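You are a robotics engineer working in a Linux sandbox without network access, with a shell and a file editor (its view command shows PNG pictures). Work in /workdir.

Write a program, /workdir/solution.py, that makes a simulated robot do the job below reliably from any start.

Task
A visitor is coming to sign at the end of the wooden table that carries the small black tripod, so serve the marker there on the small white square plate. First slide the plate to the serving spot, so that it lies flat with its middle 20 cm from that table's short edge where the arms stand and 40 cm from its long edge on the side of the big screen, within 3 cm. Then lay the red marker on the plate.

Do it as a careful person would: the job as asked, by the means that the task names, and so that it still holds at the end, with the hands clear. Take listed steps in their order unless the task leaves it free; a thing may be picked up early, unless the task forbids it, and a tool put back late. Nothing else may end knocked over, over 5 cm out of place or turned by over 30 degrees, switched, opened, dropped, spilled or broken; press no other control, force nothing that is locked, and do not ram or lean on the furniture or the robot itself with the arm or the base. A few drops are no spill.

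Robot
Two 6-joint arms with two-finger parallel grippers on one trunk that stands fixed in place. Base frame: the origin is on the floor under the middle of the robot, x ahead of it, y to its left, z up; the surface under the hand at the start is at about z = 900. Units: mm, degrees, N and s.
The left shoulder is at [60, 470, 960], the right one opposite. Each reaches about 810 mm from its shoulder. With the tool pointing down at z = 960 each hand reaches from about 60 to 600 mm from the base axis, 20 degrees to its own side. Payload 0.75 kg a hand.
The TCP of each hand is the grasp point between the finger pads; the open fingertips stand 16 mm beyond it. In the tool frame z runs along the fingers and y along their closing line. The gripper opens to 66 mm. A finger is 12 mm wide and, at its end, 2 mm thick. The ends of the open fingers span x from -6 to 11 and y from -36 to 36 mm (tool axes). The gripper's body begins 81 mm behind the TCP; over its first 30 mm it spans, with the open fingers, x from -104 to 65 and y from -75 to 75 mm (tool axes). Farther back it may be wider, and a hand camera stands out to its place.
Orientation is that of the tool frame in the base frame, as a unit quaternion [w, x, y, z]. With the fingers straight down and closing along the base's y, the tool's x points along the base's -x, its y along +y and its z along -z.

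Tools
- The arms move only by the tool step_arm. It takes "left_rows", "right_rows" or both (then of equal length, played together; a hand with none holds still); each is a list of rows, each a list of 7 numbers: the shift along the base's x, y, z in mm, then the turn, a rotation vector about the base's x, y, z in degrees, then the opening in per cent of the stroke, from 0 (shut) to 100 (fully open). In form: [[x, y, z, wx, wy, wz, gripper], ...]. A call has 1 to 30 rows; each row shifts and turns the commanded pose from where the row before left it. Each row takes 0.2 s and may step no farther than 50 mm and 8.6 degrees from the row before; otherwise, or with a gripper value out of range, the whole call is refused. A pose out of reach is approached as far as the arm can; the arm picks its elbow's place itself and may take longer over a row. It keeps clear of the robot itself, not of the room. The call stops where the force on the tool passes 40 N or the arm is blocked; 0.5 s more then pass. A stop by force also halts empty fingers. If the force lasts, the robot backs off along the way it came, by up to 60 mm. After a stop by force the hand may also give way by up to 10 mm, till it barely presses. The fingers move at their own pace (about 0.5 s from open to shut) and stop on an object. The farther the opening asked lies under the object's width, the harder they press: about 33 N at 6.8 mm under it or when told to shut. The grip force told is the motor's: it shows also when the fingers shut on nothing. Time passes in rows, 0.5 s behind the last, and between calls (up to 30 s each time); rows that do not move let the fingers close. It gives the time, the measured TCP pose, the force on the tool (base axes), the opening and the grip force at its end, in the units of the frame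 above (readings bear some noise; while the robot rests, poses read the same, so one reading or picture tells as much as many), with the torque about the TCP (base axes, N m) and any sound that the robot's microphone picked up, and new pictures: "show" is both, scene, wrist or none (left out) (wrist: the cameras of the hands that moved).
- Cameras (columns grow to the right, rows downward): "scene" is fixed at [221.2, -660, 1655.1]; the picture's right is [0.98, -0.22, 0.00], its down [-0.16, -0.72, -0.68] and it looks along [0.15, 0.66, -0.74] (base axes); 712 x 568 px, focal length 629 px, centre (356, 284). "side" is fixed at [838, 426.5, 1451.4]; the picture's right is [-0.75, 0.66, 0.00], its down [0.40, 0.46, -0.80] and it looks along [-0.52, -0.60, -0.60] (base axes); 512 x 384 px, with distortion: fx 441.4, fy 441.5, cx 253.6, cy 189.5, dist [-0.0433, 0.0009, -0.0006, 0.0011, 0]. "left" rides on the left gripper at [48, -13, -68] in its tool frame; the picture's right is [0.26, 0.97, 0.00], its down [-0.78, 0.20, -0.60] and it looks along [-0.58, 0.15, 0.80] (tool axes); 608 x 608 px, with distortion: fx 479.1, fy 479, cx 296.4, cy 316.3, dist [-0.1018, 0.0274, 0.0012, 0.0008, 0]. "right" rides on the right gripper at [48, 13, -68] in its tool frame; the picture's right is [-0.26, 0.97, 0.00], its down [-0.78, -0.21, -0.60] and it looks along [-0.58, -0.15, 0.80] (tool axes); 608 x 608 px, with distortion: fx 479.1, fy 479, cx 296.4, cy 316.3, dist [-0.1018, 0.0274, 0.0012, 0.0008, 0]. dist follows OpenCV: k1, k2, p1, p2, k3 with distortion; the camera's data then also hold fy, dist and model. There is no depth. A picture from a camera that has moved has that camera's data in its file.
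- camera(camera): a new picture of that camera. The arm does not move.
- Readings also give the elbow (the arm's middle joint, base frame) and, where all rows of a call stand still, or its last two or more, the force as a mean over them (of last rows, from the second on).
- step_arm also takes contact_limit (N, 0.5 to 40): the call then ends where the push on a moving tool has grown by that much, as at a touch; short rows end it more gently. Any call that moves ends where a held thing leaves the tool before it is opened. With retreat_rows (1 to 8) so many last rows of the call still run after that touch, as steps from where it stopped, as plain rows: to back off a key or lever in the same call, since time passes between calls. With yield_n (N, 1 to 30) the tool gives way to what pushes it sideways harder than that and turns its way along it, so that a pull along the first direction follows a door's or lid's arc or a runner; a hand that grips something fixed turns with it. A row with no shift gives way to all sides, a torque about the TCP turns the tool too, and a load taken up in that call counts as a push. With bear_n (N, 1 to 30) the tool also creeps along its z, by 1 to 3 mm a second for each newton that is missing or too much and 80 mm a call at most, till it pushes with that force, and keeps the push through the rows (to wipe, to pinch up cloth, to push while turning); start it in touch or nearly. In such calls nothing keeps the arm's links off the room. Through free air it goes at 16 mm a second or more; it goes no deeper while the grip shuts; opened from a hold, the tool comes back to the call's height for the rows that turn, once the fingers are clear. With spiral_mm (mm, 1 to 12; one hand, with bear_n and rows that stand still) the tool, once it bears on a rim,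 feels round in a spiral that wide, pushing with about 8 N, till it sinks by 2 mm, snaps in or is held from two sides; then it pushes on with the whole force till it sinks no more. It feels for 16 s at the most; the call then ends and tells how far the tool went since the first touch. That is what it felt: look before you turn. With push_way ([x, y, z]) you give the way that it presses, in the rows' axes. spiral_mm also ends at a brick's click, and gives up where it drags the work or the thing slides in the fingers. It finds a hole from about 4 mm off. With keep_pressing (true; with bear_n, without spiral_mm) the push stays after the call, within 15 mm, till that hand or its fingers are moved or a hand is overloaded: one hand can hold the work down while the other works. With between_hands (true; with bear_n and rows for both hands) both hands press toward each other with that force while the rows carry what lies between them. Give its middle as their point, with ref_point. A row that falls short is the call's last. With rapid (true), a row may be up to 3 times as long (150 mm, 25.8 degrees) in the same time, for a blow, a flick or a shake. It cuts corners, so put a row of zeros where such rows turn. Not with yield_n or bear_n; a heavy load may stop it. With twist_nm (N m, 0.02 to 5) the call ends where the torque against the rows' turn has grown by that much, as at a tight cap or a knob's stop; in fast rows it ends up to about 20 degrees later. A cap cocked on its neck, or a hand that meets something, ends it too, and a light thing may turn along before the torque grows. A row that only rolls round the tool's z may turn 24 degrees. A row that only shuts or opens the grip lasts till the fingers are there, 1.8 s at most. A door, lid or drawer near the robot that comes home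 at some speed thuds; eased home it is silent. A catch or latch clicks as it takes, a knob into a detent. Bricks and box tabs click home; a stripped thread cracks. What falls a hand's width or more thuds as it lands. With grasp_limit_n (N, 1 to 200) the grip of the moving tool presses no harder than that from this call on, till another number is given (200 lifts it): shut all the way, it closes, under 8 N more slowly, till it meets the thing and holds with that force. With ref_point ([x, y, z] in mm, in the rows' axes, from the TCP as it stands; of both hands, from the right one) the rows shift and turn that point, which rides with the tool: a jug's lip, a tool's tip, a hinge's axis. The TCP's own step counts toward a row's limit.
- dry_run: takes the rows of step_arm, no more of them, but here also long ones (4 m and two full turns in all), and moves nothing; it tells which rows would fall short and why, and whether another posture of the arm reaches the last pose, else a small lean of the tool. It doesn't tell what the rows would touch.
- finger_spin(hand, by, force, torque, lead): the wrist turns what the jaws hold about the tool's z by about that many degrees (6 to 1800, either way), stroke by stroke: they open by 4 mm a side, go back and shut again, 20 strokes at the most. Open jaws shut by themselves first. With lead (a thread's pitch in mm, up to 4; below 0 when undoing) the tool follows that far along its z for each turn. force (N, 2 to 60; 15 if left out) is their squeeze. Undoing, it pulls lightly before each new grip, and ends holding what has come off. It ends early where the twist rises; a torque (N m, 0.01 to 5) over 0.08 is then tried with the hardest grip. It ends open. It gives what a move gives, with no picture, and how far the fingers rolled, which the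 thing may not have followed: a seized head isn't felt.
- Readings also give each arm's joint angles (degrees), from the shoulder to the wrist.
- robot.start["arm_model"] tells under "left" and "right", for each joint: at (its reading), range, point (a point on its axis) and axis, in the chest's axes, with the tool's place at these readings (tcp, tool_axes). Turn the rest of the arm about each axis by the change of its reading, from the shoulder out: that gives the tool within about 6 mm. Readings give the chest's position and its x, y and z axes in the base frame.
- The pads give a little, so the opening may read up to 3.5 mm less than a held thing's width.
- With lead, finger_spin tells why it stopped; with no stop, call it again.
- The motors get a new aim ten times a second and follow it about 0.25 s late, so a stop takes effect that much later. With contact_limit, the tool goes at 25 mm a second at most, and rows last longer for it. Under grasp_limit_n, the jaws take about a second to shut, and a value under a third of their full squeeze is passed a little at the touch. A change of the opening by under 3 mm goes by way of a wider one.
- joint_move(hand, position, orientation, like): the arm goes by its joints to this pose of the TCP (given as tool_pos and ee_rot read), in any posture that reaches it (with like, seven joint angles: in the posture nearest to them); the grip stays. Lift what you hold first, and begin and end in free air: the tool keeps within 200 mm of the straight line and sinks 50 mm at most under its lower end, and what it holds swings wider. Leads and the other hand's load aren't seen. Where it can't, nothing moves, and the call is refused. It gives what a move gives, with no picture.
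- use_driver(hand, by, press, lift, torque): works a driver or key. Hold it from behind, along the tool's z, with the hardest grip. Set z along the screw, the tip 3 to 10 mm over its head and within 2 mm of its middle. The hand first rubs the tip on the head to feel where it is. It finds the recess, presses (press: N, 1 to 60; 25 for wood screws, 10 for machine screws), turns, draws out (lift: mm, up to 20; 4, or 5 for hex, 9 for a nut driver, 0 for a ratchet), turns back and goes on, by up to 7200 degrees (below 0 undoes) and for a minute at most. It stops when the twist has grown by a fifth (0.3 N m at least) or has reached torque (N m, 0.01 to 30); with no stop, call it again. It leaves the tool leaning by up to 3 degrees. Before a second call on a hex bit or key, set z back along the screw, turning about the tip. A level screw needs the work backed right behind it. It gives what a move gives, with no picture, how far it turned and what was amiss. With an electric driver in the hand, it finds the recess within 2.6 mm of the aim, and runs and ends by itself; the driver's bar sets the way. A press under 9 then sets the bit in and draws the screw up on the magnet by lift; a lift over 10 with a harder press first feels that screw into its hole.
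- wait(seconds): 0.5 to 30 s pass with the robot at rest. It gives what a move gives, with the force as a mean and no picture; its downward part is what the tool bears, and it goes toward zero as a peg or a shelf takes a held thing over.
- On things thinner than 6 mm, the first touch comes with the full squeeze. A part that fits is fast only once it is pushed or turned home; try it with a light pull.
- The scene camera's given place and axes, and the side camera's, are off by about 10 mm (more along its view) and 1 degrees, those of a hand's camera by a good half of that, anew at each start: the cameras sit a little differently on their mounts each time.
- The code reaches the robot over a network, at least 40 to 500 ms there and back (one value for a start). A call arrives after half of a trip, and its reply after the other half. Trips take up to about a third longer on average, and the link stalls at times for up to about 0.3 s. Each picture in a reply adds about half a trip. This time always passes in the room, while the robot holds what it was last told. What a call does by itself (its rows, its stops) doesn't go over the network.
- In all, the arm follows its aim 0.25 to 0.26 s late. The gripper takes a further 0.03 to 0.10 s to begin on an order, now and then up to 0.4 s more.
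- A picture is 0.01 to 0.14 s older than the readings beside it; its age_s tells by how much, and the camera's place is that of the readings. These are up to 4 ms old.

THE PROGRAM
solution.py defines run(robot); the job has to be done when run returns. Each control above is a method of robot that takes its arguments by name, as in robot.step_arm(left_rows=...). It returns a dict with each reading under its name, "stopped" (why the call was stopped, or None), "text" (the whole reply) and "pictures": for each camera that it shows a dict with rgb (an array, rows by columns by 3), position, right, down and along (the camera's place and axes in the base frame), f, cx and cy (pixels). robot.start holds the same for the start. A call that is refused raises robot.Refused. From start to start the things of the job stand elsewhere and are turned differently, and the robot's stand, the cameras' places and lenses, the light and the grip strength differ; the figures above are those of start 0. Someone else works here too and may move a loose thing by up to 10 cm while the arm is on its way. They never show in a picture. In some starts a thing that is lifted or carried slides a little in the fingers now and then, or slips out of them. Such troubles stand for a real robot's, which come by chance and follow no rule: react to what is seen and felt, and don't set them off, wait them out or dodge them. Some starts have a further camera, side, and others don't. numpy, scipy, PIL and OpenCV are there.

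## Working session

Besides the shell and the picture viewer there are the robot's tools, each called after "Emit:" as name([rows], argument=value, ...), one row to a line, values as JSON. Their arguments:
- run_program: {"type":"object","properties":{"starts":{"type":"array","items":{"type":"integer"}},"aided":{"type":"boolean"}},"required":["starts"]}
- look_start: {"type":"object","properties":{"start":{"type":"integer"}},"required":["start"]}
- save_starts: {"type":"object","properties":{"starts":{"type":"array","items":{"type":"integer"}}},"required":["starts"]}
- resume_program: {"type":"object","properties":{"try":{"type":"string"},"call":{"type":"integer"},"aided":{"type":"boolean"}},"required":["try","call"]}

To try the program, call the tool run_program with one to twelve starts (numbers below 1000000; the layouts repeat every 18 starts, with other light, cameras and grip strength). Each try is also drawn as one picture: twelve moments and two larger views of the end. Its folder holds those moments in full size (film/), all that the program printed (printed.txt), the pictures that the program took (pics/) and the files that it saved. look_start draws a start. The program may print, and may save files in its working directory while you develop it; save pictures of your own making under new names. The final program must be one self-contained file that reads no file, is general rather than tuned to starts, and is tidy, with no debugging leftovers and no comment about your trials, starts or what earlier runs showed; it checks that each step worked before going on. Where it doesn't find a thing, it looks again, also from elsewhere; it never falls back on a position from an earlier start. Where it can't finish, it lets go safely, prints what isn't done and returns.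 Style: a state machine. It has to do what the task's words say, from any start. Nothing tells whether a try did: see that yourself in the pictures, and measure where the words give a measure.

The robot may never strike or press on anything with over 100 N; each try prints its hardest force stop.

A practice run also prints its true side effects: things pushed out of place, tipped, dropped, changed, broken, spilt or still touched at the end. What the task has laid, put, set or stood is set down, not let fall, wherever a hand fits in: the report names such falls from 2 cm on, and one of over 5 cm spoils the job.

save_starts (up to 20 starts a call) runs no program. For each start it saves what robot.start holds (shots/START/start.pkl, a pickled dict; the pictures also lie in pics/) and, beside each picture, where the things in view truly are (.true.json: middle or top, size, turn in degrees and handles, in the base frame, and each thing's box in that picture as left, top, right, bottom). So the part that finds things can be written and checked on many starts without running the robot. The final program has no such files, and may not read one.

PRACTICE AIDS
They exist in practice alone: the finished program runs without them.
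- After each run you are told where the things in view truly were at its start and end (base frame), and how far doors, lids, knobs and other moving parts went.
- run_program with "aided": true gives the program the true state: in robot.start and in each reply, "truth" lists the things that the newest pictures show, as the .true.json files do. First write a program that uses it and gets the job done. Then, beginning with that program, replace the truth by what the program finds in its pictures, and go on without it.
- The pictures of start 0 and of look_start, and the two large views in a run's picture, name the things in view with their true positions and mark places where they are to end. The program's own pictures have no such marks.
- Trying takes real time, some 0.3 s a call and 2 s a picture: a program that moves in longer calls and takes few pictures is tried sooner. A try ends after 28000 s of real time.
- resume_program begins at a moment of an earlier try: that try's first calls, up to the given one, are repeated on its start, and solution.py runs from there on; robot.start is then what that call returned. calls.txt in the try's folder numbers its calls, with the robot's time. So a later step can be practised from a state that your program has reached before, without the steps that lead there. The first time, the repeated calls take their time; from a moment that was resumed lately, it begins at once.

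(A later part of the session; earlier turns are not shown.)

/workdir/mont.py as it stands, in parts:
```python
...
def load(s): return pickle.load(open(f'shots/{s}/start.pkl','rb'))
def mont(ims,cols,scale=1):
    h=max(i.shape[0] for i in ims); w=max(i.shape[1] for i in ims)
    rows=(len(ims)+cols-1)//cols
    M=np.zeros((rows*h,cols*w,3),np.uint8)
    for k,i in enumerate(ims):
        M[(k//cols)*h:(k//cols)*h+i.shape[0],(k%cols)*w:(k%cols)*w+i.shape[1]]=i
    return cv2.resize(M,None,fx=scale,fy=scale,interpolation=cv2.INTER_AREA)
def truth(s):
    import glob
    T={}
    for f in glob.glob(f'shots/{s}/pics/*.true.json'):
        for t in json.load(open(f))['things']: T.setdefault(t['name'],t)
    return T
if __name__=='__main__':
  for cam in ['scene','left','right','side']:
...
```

View /workdir/pics/m_scene0.png

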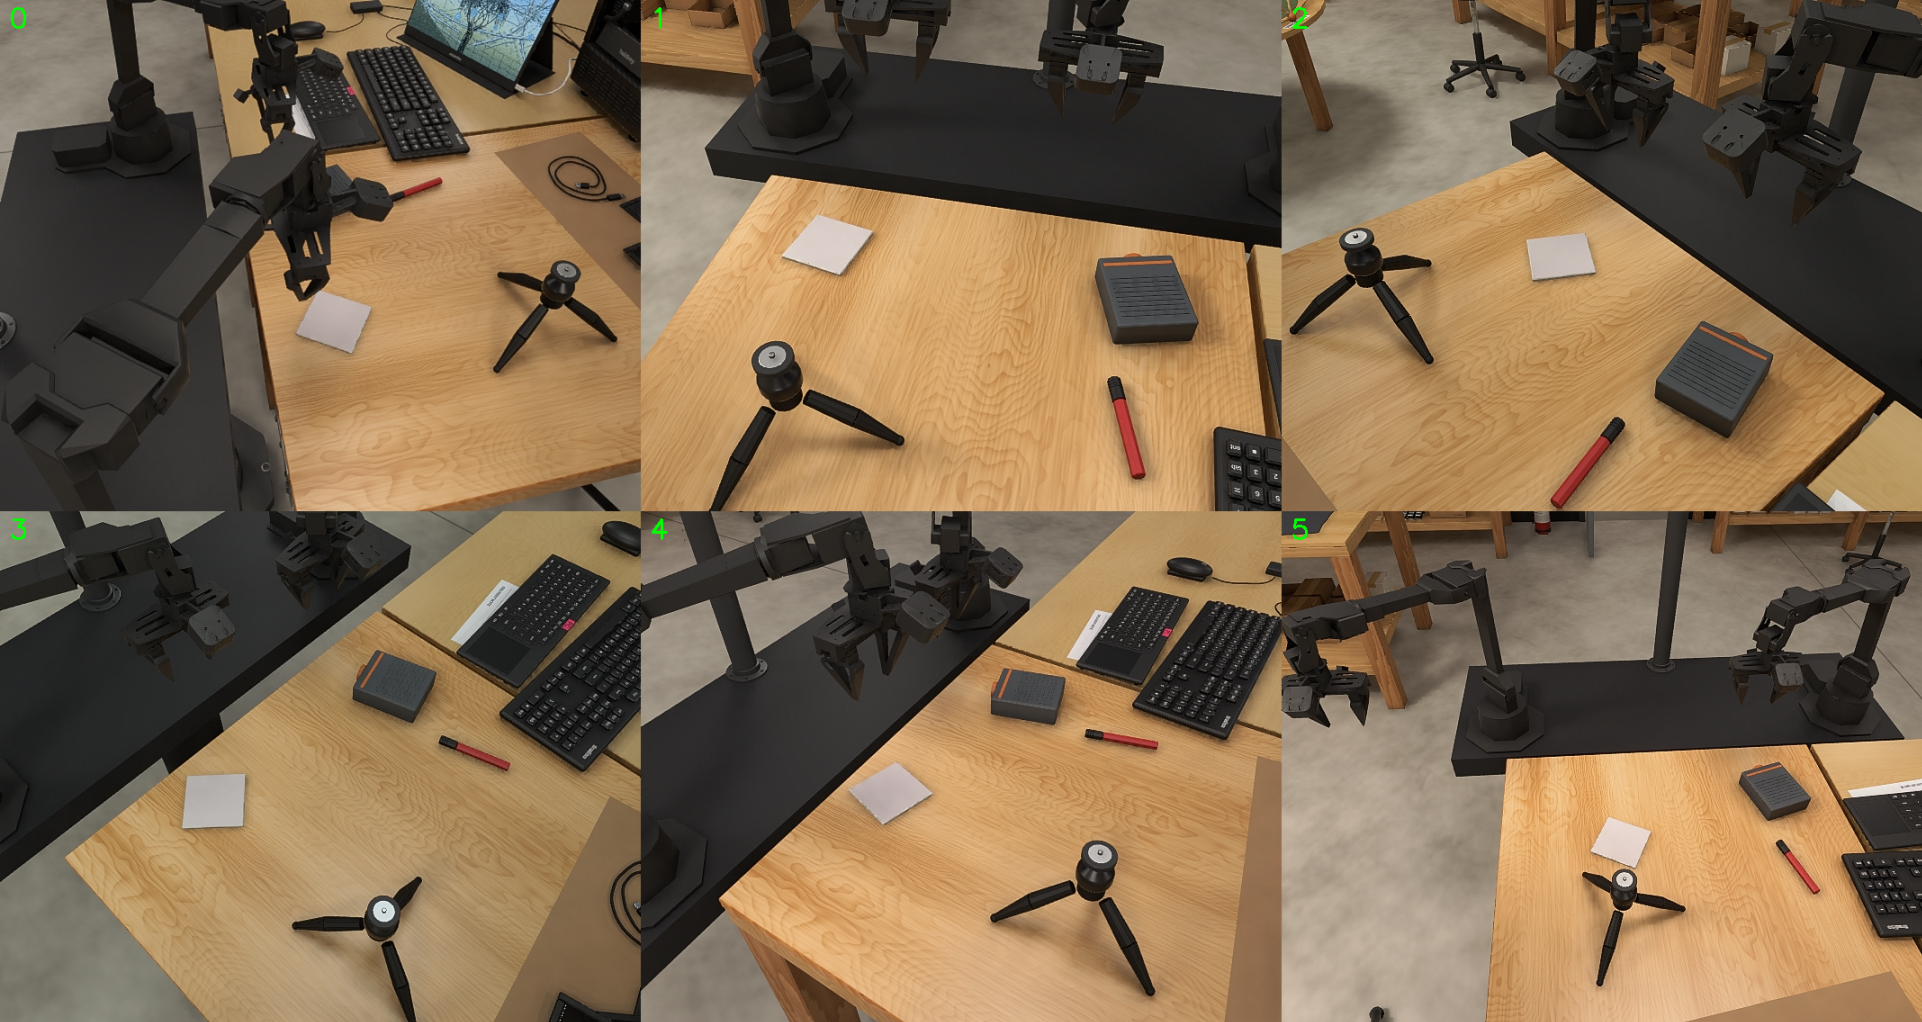

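View /workdir/pics/m_scene1.png

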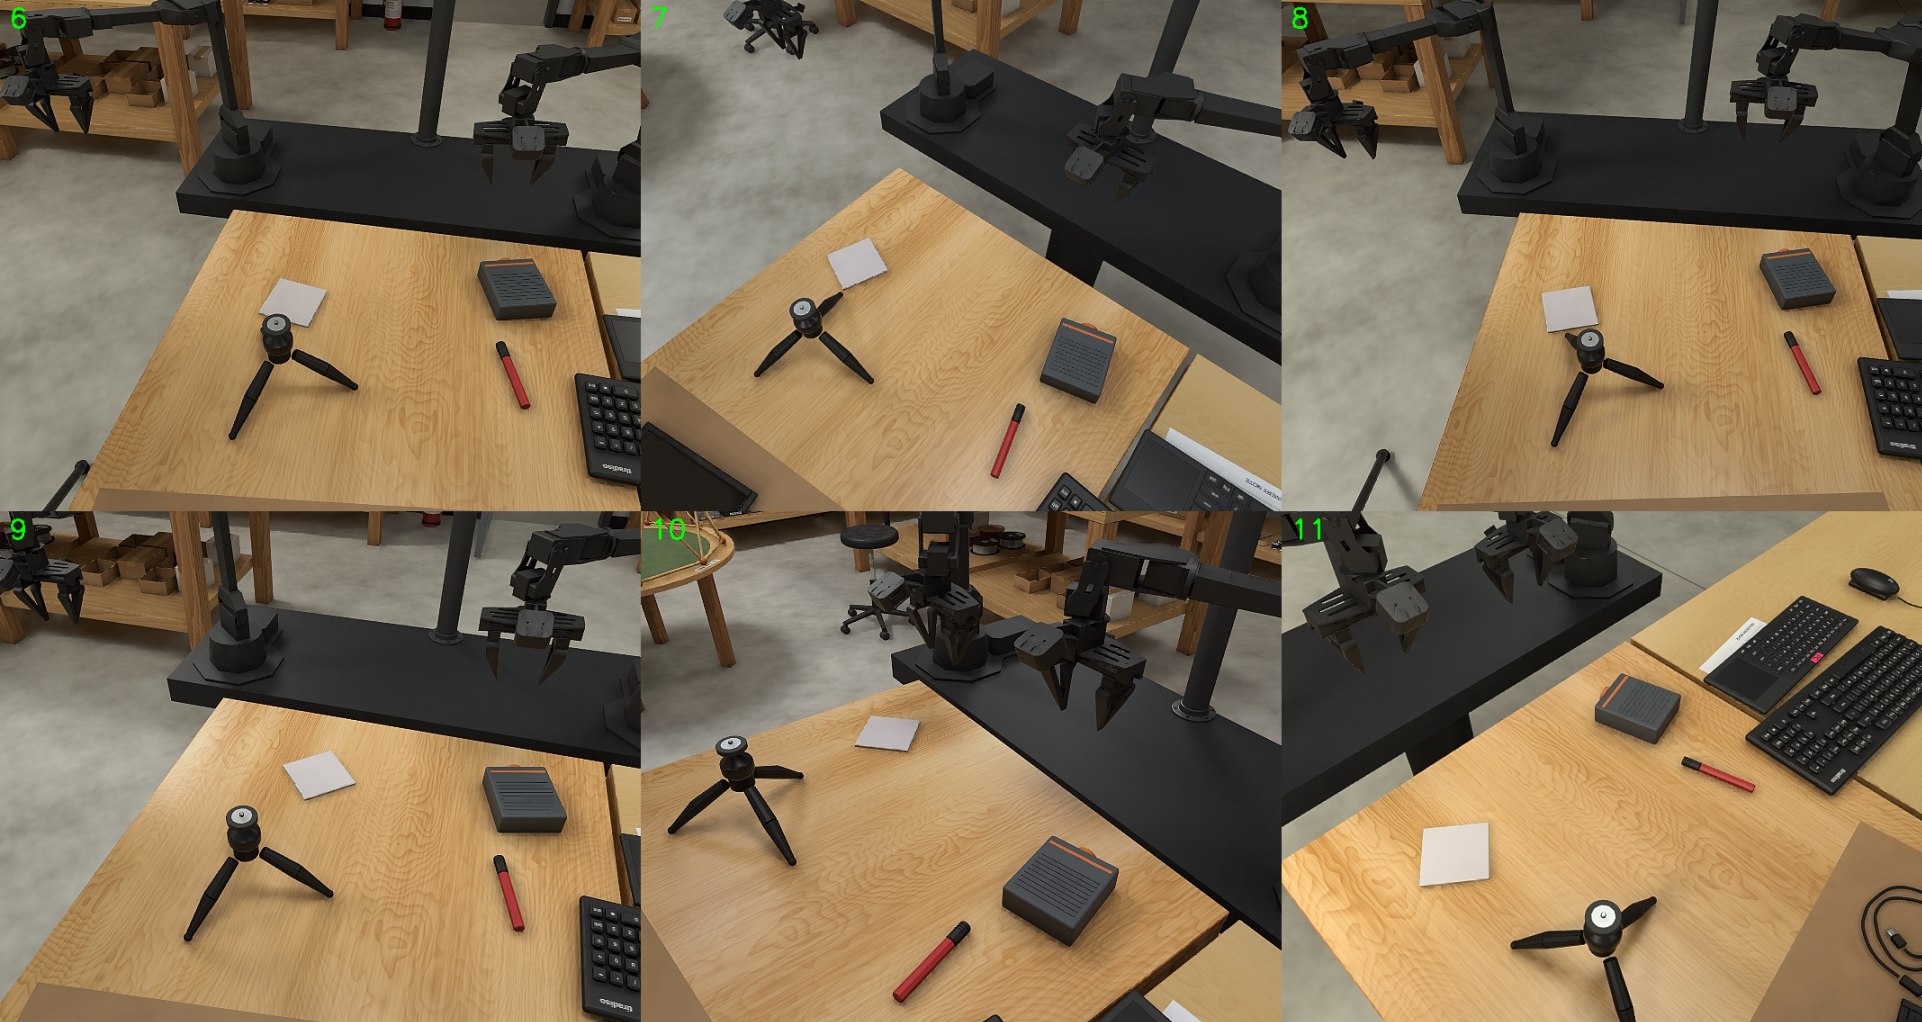

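View /workdir/pics/m_scene2.png

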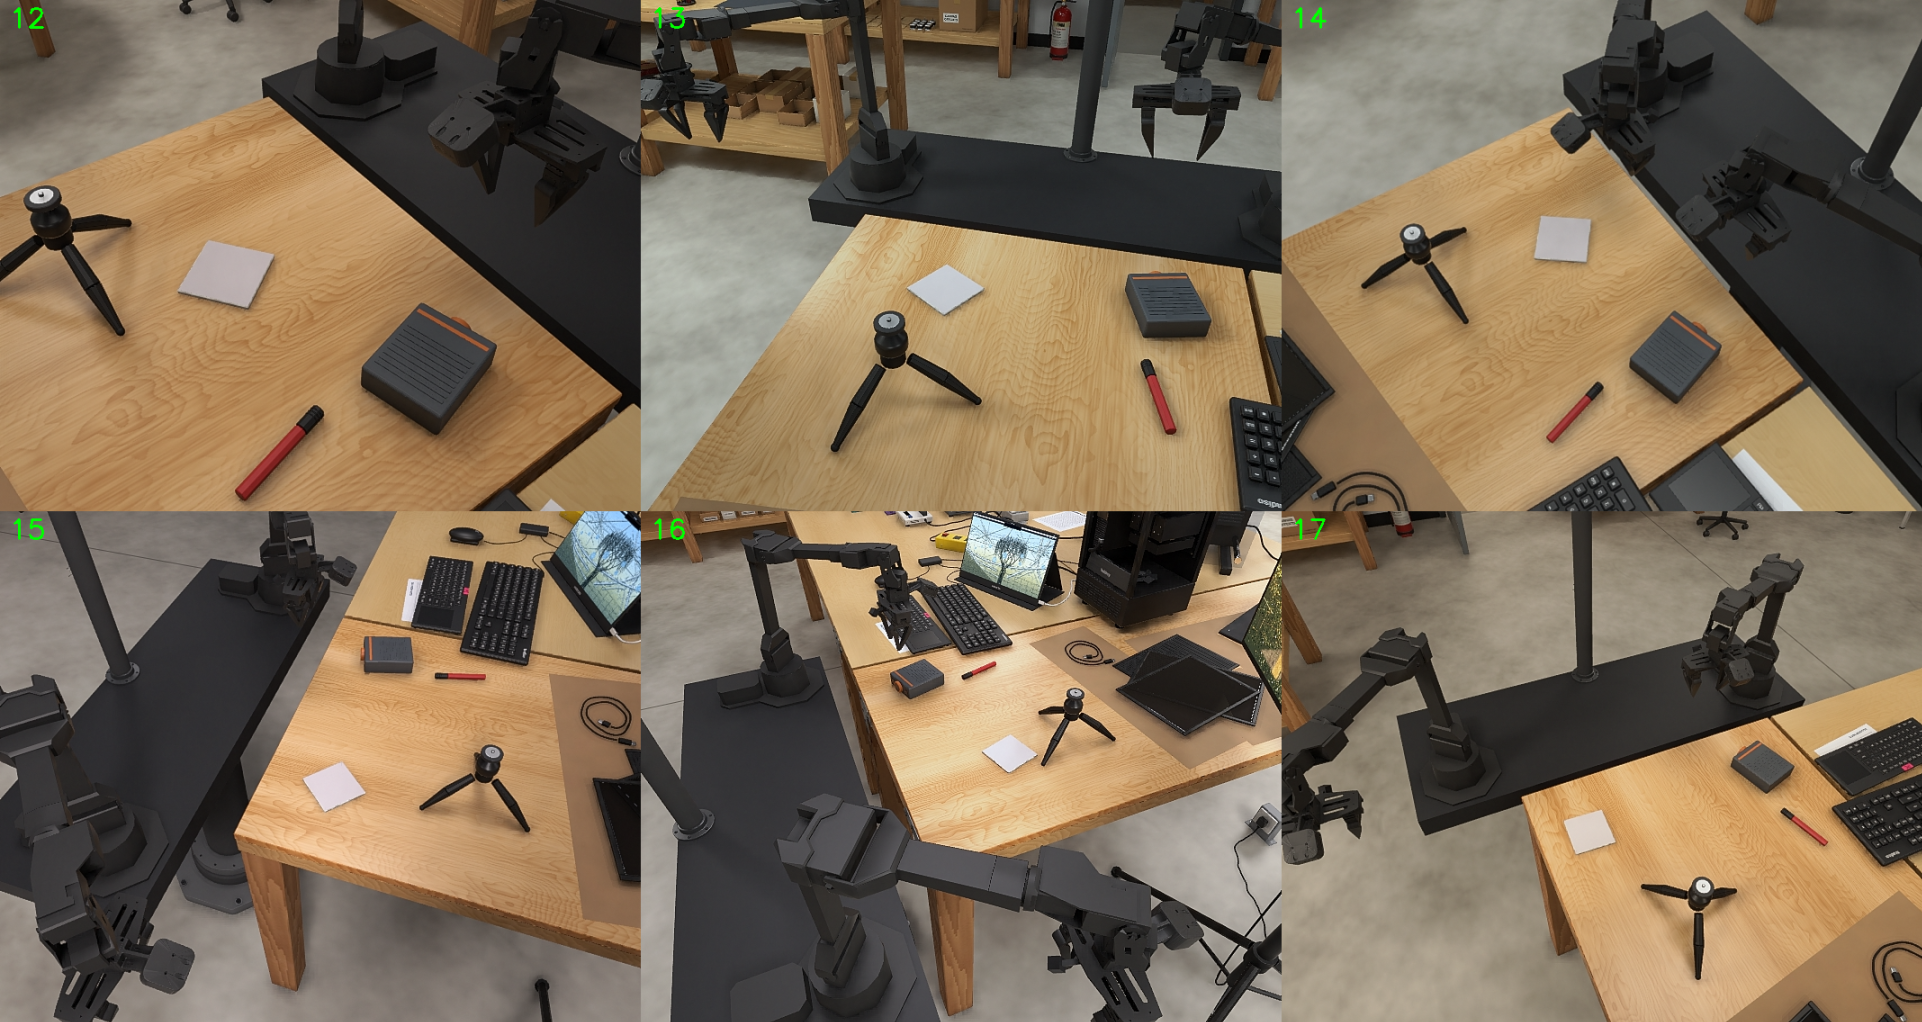

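Emit:
look_start(start=16)

```text
time: 0.0
left_tool_pos: [358.5, 215.1, 1067.9]
left_ee_rot: [-0.004, 0.001, 1.0, 0.004]
left_force: [0.5, -0.1, 1.1]
left_ft_torque: [0.02, 0.04, -0.01]
left_grip_width: 66.0
left_grasp_force: 0.1
left_joint angles: [40.5, 6.9, 0.0, 79.9, 0.1, 93.9, 40.4]
left_elbow: [130.9, 409.1, 1254.3]
right_tool_pos: [350.4, -689.1, 1054.5]
right_ee_rot: [-0.014, 0.001, 1.0, 0.01]
right_force: [0.4, 0.2, -0.6]
right_ft_torque: [-0.06, 0.0, 0.0]
right_grip_width: 66.1
right_grasp_force: 0.1
right_joint angles: [-37.0, 2.2, 0.0, 88.5, 0.0, 91.4, -37.0]
right_elbow: [117.7, -512.8, 1258.4]
chest position: [0.2, 0.0, 960.0]
chest axes: [[1.0, -0.0002, 0.0], [0.0002, 1.0, 0.0], [0.0, 0.0, 1.0]]
pictures: runs/002_start16/pics/000_scene.png, runs/002_start16/pics/000_right.png, runs/002_start16/pics/000_left.png, runs/002_start16/pics/000_side.png
```

```bash
cd /workdir; cat > geo.py <<'E'
import numpy as np,cv2
from mont import *
def rays(p,uv):
    uv=np.asarray(uv,float).reshape(-1,1,2)
    K=np.array([[p['f'],0,p['cx']],[0,p.get('fy',p['f']),p['cy']],[0,0,1]])
    n=cv2.undistortPoints(uv,K,np.asarray(p.get('dist',np.zeros(5)),float)).reshape(-1,2)
    return n[:,:1]*p['right']+n[:,1:]*p['down']+p['along']
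def onz(p,uv,z):
    r=rays(p,uv); return p['position']+r*((z-p['position'][2])/r[:,2:])
def proj(p,X):
    X=np.asarray(X,float).reshape(-1,3)-p['position']
    c=np.stack([X@p['right'],X@p['down'],X@p['along']],1)
    x=c[:,0]/c[:,2];y=c[:,1]/c[:,2]
    k1,k2,p1,p2,k3=p.get('dist',np.zeros(5))
    r2=x*x+y*y; rad=1+k1*r2+k2*r2**2+k3*r2**3
    xd=x*rad+2*p1*x*y+p2*(r2+2*x*x); yd=y*rad+p1*(r2+2*y*y)+2*p2*x*y
    uv=np.stack([p['f']*xd+p['cx'],p.get('fy',p['f'])*yd+p['cy']],1)
    uv[(c[:,2]<1)|(r2>1.6)]=-1e4
    return uv
def ortho(p,z=900,x0=150,x1=950,y0=-600,y1=550,res=2):
    xs=np.arange(x1,x0,-res);ys=np.arange(y1,y0,-res)
    X,Y=np.meshgrid(xs,ys,indexing='ij')
    uv=proj(p,np.stack([X,Y,np.full(X.shape,z)],-1)).astype(np.float32).reshape(*X.shape,2)
    return cv2.remap(p['rgb'],uv[...,0],uv[...,1],cv2.INTER_LINEAR)
if __name__=='__main__':
  for cam in ['scene','side']:
    ims=[]
    for s in range(18):
        d=load(s);T=truth(s)
        o=ortho(d['pictures'][cam])[:,:,::-1].copy()
        t=T['maple table top']['top']; dx=t[0]-400; dy=t[1]+210
        f=lambda x,y:(int((550-y)/2),int((950-x)/2))
        cv2.rectangle(o,f(250+dx,-450+dy),f(1200,310+dy),(0,255,0),1)
        cv2.circle(o,f(450+dx,-50+dy),15,(0,255,0),1)
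        cv2.circle(o,f(*T['coaster with transfer']['centre'][:2]),3,(255,0,0),-1)
        cv2.putText(o,str(s),(10,30),0,1,(0,255,0),2)
        ims.append(o)
    cv2.imwrite(f'pics/o_{cam}.png',mont(ims[:9],3,1))
    cv2.imwrite(f'pics/o_{cam}2.png',mont(ims[9:],3,1))
E
python3 geo.py
```

```text
(no output)
```

View /workdir/runs/002_start16/pics/000_scene.png

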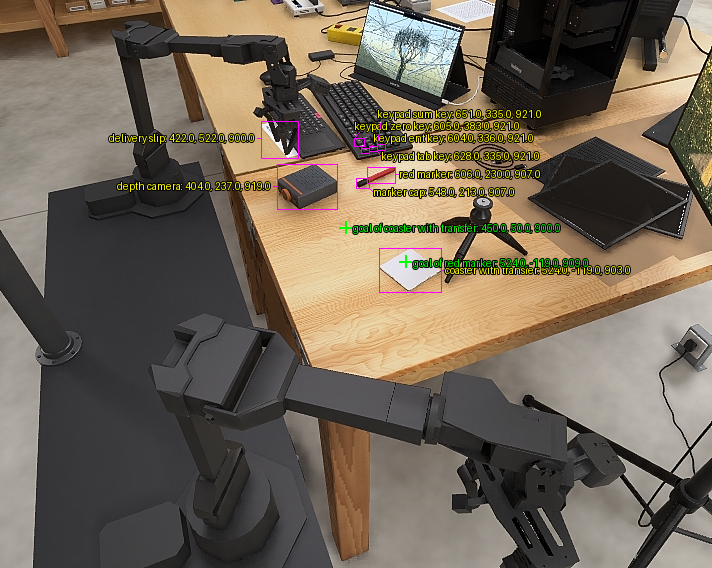

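View /workdir/pics/o_scene.png

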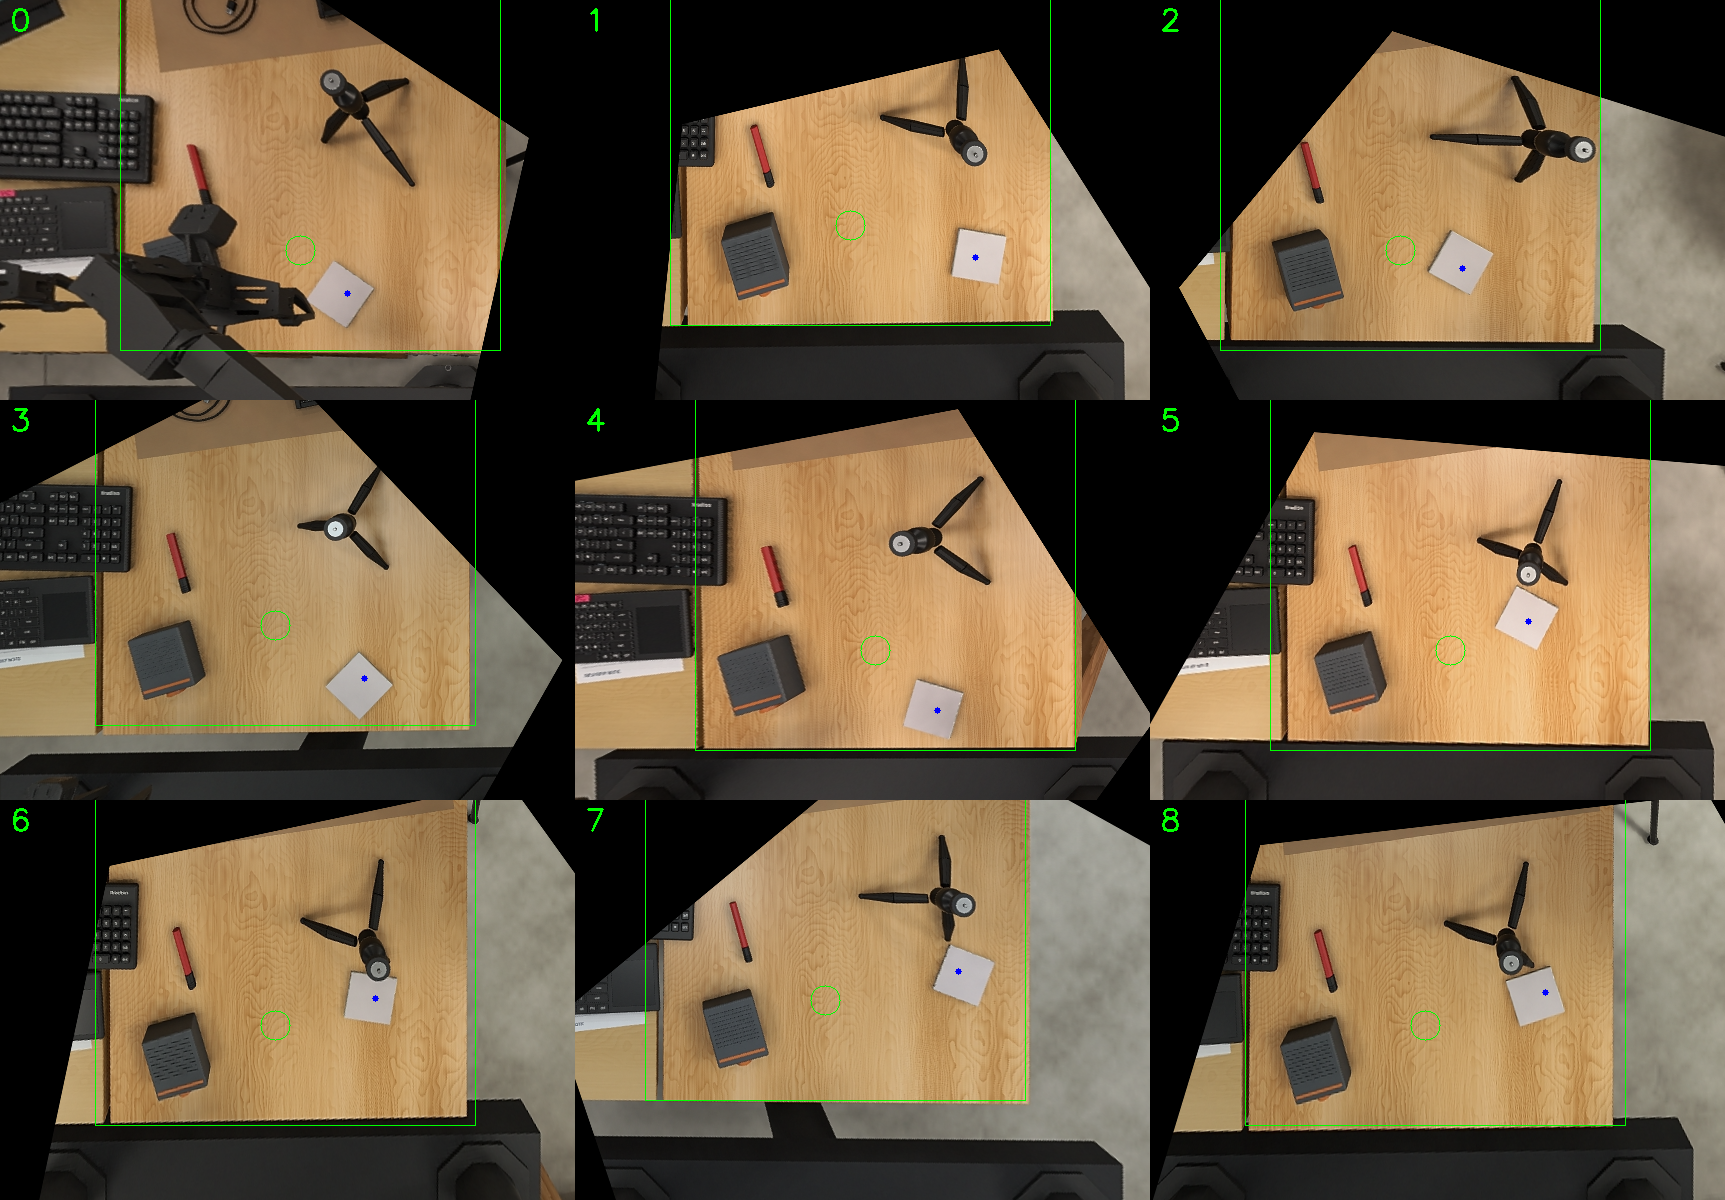

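View /workdir/pics/m_left0.png

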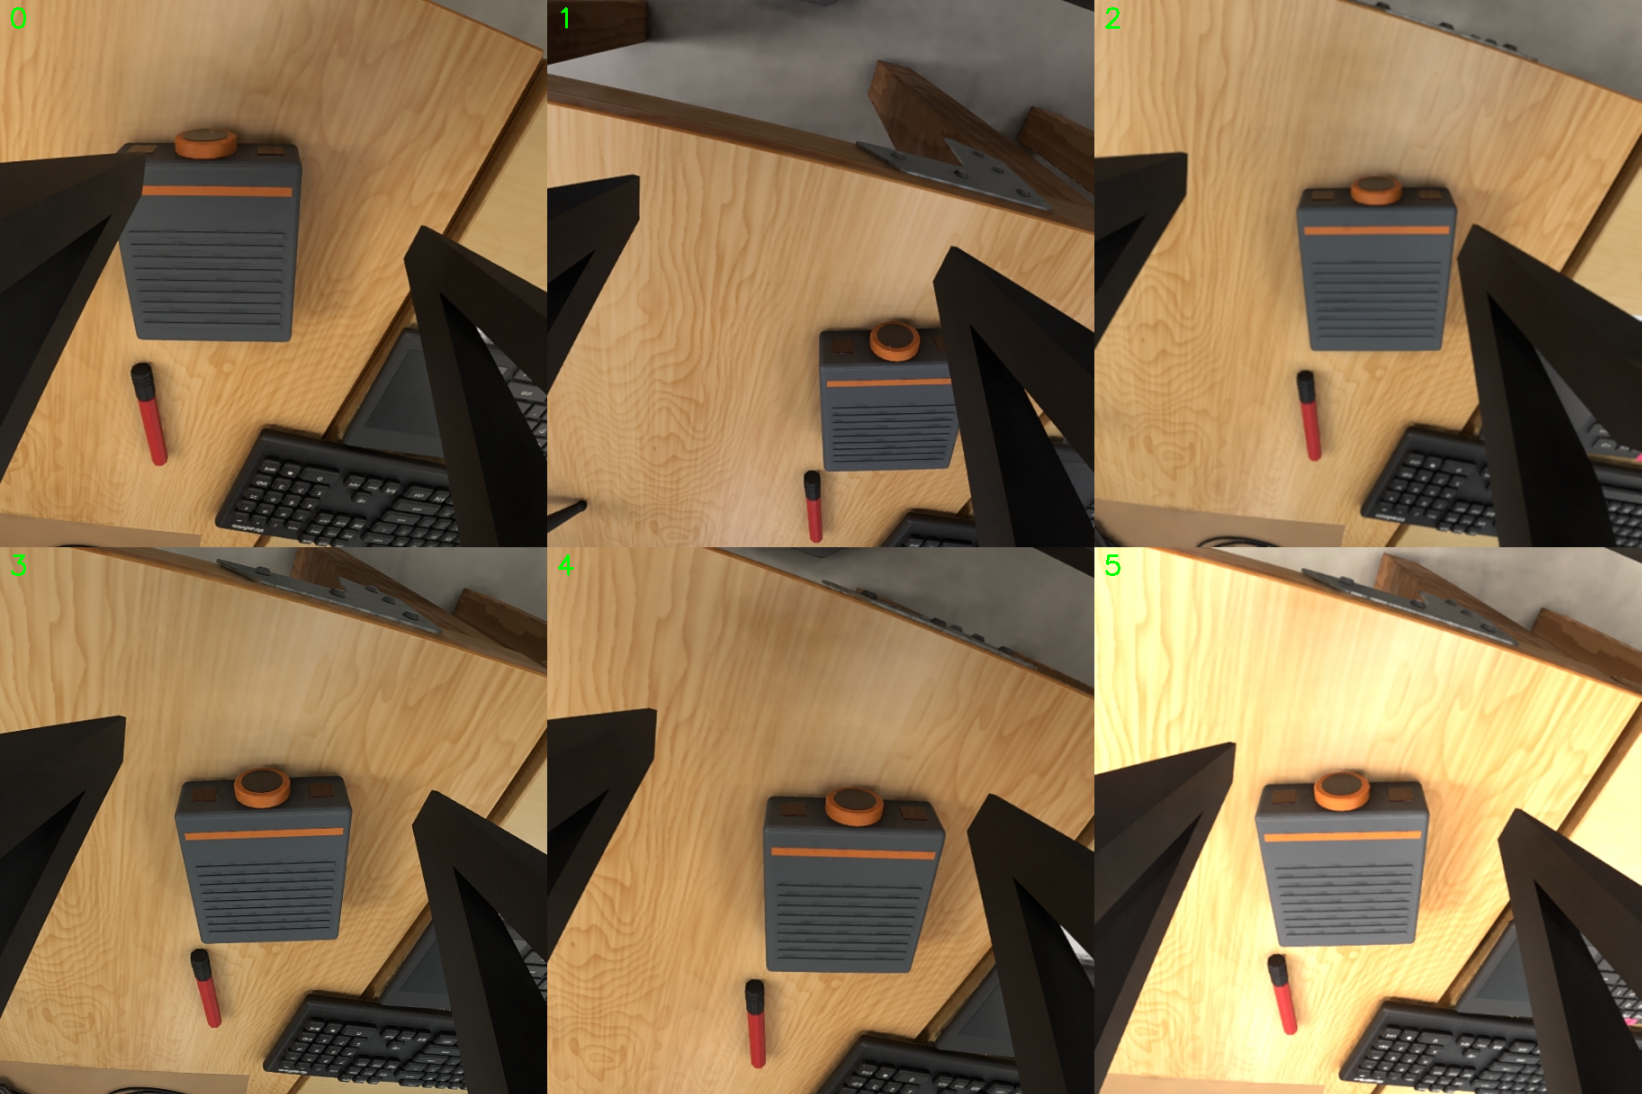

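```bash
cd /workdir; python3 -c "
from geo import *
ims=[]
for s,box in [(16,(430,360,660,568)),(0,(230,0,400,170)),(15,(0,380,240,568)),(13,(510,0,712,200)),(12,(440,30,712,270)),(10,(390,50,600,260))]:
    im=load(s)['pictures']['scene']['rgb'][box[1]:box[3],box[0]:box[2],::-1]
    im=(255*(im/255.)**0.55).astype(np.uint8)
    ims.append(cv2.resize(im,None,fx=480/max(im.shape),fy=480/max(im.shape),interpolation=cv2.INTER_CUBIC))
cv2.imwrite('pics/grip.png',mont(ims,3))
for s in range(18):
    d=load(s)
    print(s,[(c,p['rgb'].shape[:2],p['f'],np.round(p['position']).tolist() if c=='side' else '', 'dist' in p) for c,p in d['pictures'].items()], d['right_ee_rot'])
"
```

```text
0 [('scene', (568, 712), 628.8, '', False), ('right', (608, 608), 479.1, '', True), ('left', (608, 608), 479.1, '', True), ('side', (384, 512), 441.4, [838.0, 426.0, 1451.0], True)] [-0.003, -0.001, 1.0, -0.004]
1 [('scene', (568, 712), 732.4, '', False), ('right', (608, 608), 479.1, '', True), ('left', (608, 608), 479.1, '', True), ('side', (384, 512), 415.3, [624.0, -751.0, 1472.0], True)] [-0.004, 0.0, 1.0, -0.004]
2 [('scene', (568, 712), 655.3, '', False), ('right', (608, 608), 479.1, '', True), ('left', (608, 608), 479.1, '', True), ('side', (384, 512), 495.3, [1051.0, -523.0, 1875.0], True)] [-0.002, 0.0, 1.0, -0.005]
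3 [('scene', (568, 712), 649.8, '', False), ('right', (608, 608), 479.1, '', True), ('left', (608, 608), 479.1, '', True), ('side', (384, 512), 419.0, [946.0, 221.0, 1622.0], True)] [-0.004, -0.001, 1.0, -0.004]
4 [('scene', (568, 712), 639.0, '', False), ('right', (608, 608), 479.1, '', True), ('left', (608, 608), 479.1, '', True), ('side', (384, 512), 495.3, [1256.0, 117.0, 1791.0], True)] [-0.002, 0.0, 1.0, -0.005]
5 [('scene', (568, 712), 534.9, '', False), ('right', (608, 608), 479.1, '', True), ('left', (608, 608), 479.1, '', True), ('side', (384, 512), 495.3, [1039.0, 328.0, 1977.0], True)] [-0.012, 0.0, 1.0, 0.013]
6 [('scene', (568, 712), 600.7, '', False), ('right', (608, 608), 479.1, '', True), ('left', (608, 608), 479.1, '', True), ('side', (384, 512), 495.3, [962.0, 759.0, 1671.0], True)] [-0.014, 0.0, 1.0, 0.012]
7 [('scene', (568, 712), 557.6, '', False), ('right', (608, 608), 479.1, '', True), ('left', (608, 608), 479.1, '', True), ('side', (384, 512), 495.3, [274.0, -1139.0, 1962.0], True)] [-0.014, 0.001, 1.0, 0.012]
8 [('scene', (568, 712), 575.3, '', False), ('right', (608, 608), 479.1, '', True), ('left', (608, 608), 479.1, '', True), ('side', (384, 512), 416.0, [648.0, -947.0, 1672.0], True)] [-0.013, 0.001, 1.0, 0.013]
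9 [('scene', (568, 712), 640.2, '', False), ('right', (608, 608), 479.1, '', True), ('left', (608, 608), 479.1, '', True), ('side', (384, 512), 495.3, [1757.0, 308.0, 1980.0], True)] [-0.014, 0.0, 1.0, 0.011]
10 [('scene', (568, 712), 641.2, '', False), ('right', (608, 608), 479.1, '', True), ('left', (608, 608), 479.1, '', True), ('side', (384, 512), 495.3, [1372.0, 160.0, 1657.0], True)] [-0.004, -0.002, 1.0, -0.003]
11 [('scene', (568, 712), 650.5, '', False), ('right', (608, 608), 479.1, '', True), ('left', (608, 608), 479.1, '', True), ('side', (384, 512), 495.3, [980.0, 543.0, 1864.0], True)] [-0.003, 0.0, 1.0, -0.004]
12 [('scene', (568, 712), 741.8, '', False), ('right', (608, 608), 479.1, '', True), ('left', (608, 608), 479.1, '', True), ('side', (384, 512), 374.8, [1088.0, -308.0, 1686.0], True)] [-0.013, 0.001, 1.0, 0.012]
13 [('scene', (568, 712), 634.8, '', False), ('right', (608, 608), 479.1, '', True), ('left', (608, 608), 479.1, '', True), ('side', (384, 512), 384.8, [780.0, 486.0, 1532.0], True)] [-0.013, 0.0, 1.0, 0.012]
14 [('scene', (568, 712), 780.3, '', False), ('right', (608, 608), 479.1, '', True), ('left', (608, 608), 479.1, '', True), ('side', (384, 512), 495.3, [896.0, -189.0, 1687.0], True)] [-0.003, 0.0, 1.0, -0.004]
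15 [('scene', (568, 712), 590.0, '', False), ('right', (608, 608), 479.1, '', True), ('left', (608, 608), 479.1, '', True), ('side', (384, 512), 340.3, [752.0, 292.0, 1763.0], True)] [-0.013, 0.001, 1.0, 0.012]
16 [('scene', (568, 712), 523.2, '', False), ('right', (608, 608), 479.1, '', True), ('left', (608, 608), 479.1, '', True), ('side', (384, 512), 495.3, [868.0, -718.0, 1723.0], True)] [-0.014, 0.001, 1.0, 0.01]
17 [('scene', (568, 712), 512.1, '', False), ('right', (608, 608), 479.1, '', True), ('left', (608, 608), 479.1, '', True), ('side', (384, 512), 495.3, [416.0, -1080.0, 2053.0], True)] [-0.013, 0.001, 1.0, 0.011]
```

View /workdir/pics/grip.png

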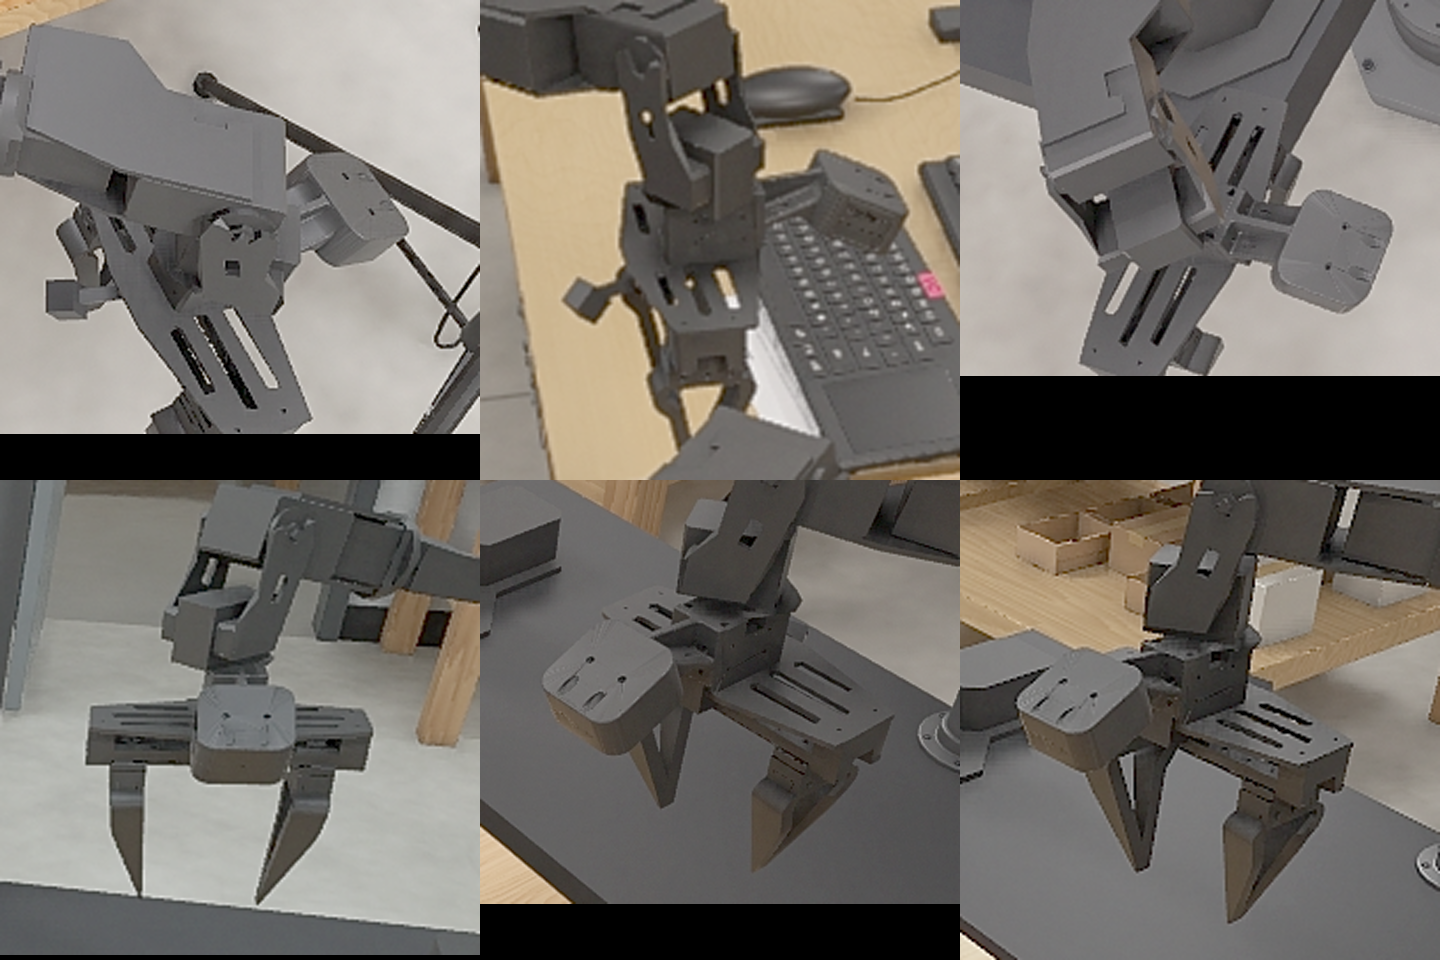

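```bash
cd /workdir; cat > explib.py <<'E'
import numpy as np, pickle, os, sys
from scipy.spatial.transform import Rotation as Rot
SH={'left':np.array([60,470,960.]),'right':np.array([60,-470,960.])}
def q2R(q): return Rot.from_quat([q[1],q[2],q[3],q[0]]).as_matrix()
def att(head,tilt,roll=0):
    return (Rot.from_euler('z',head,degrees=True)*Rot.from_euler('x',roll,degrees=True)*Rot.from_euler('y',180-tilt,degrees=True)).as_matrix()
class X:
    def __init__(s,robot):
        s.r=robot; s.last=dict(robot.start); s.log=[('start',{},robot.start)]
        s.cmd={h:s.pose(h) for h in SH}; s.g={h:100 for h in SH}
    def pose(s,h): return np.array(s.last[h+'_tool_pos']),q2R(s.last[h+'_ee_rot'])
    def tip(s,h):
        p,R=s.pose(h); return p+16*R[:,2]
    def call(s,name,**k):
        o=getattr(s.r,name)(**k); s.last.update(o); s.log.append((name,k,o)); return o
    def rep(s,h,tag):
        p,R=s.pose(h); cp,cR=s.cmd[h]
        print(f"{tag:12s} t={s.last['time']:.1f} tip={s.tip(h).round(1)} err={(p-cp).round(1)} rerr={Rot.from_matrix(R@cR.T).as_rotvec(degrees=True).round(1)} F={s.last[h+'_force']} w={s.last[h+'_grip_width']} gf={s.last[h+'_grasp_force']} stop={s.last['stopped']}")
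    def go(s,h,tip,R,g=None,step=30,tag='go',still=0,**k):
        if g is not None: s.g[h]=g
        p=np.array(tip,float)-16*R[:,2]; p0,R0=s.cmd[h]
        rv=Rot.from_matrix(R@R0.T).as_rotvec(degrees=True)
        n=int(max(1,np.ceil(np.linalg.norm(p-p0)/step),np.ceil(np.linalg.norm(rv)/7)))
        rows=[[*((p-p0)/n),*(rv/n),s.g[h]]]*n+[[0,0,0,0,0,0,s.g[h]]]*still
        o=s.call('step_arm',**{h+'_rows':[[float(v) for v in r] for r in rows]},**k)
        s.cmd[h]=(p,R); s.rep(h,tag); return o
    def rel(s,h,d,**k):
        p,R=s.cmd[h]; return s.go(h,p+16*R[:,2]+np.array(d,float),R,**k)
    def thing(s,n,o=None):
        for t in (o or s.last)['truth']:
            if t['name']==n: return t
    def save(s): pickle.dump(s.log,open('log.pkl','wb'))
E
cat > exp1.py <<'E'
def run(robot):
    print(os.getcwd(), os.listdir('.'), os.path.exists('/workdir/explib.py'))
    x=X(robot); h='right'
    P='coaster with transfer'
    try:
        c=np.array(x.thing(P)['centre']); t=x.thing('maple table top')['top']
        goal=np.array([t[0]+50,t[1]+160])
        d=c-SH[h]; head=np.degrees(np.arctan2(d[1],d[0]))
        R=att(head,30)
        o=x.go(h,[c[0],c[1],1030],R,g=40,show='both'); print(o['text'])
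        x.rel(h,[0,0,0],tag='zero')
        x.rel(h,[0,0,0],tag='zero')
        x.rel(h,[0,0,-50],show='wrist')
        x.rel(h,[0,0,-40],show='wrist')
        o=x.rel(h,[0,0,-50],step=5,contact_limit=3,show='both',tag='touch'); print(o['text'])
        x.rel(h,[0,0,0],tag='zero',still=3)
        d=goal-c[:2]
        o=x.rel(h,[d[0],d[1],0],step=10,bear_n=4,show='both',tag='drag'); print(o['text'])
        print(x.thing(P),goal)
        x.rel(h,[0,0,80],show='both')
        print(x.thing(P),goal)
        o=x.call('dry_run',right_rows=[[300,300,0,0,0,0,40]]); print(o)
    finally:
        x.save()
E
cat explib.py exp1.py > solution.py
```

```text
(no output)
```

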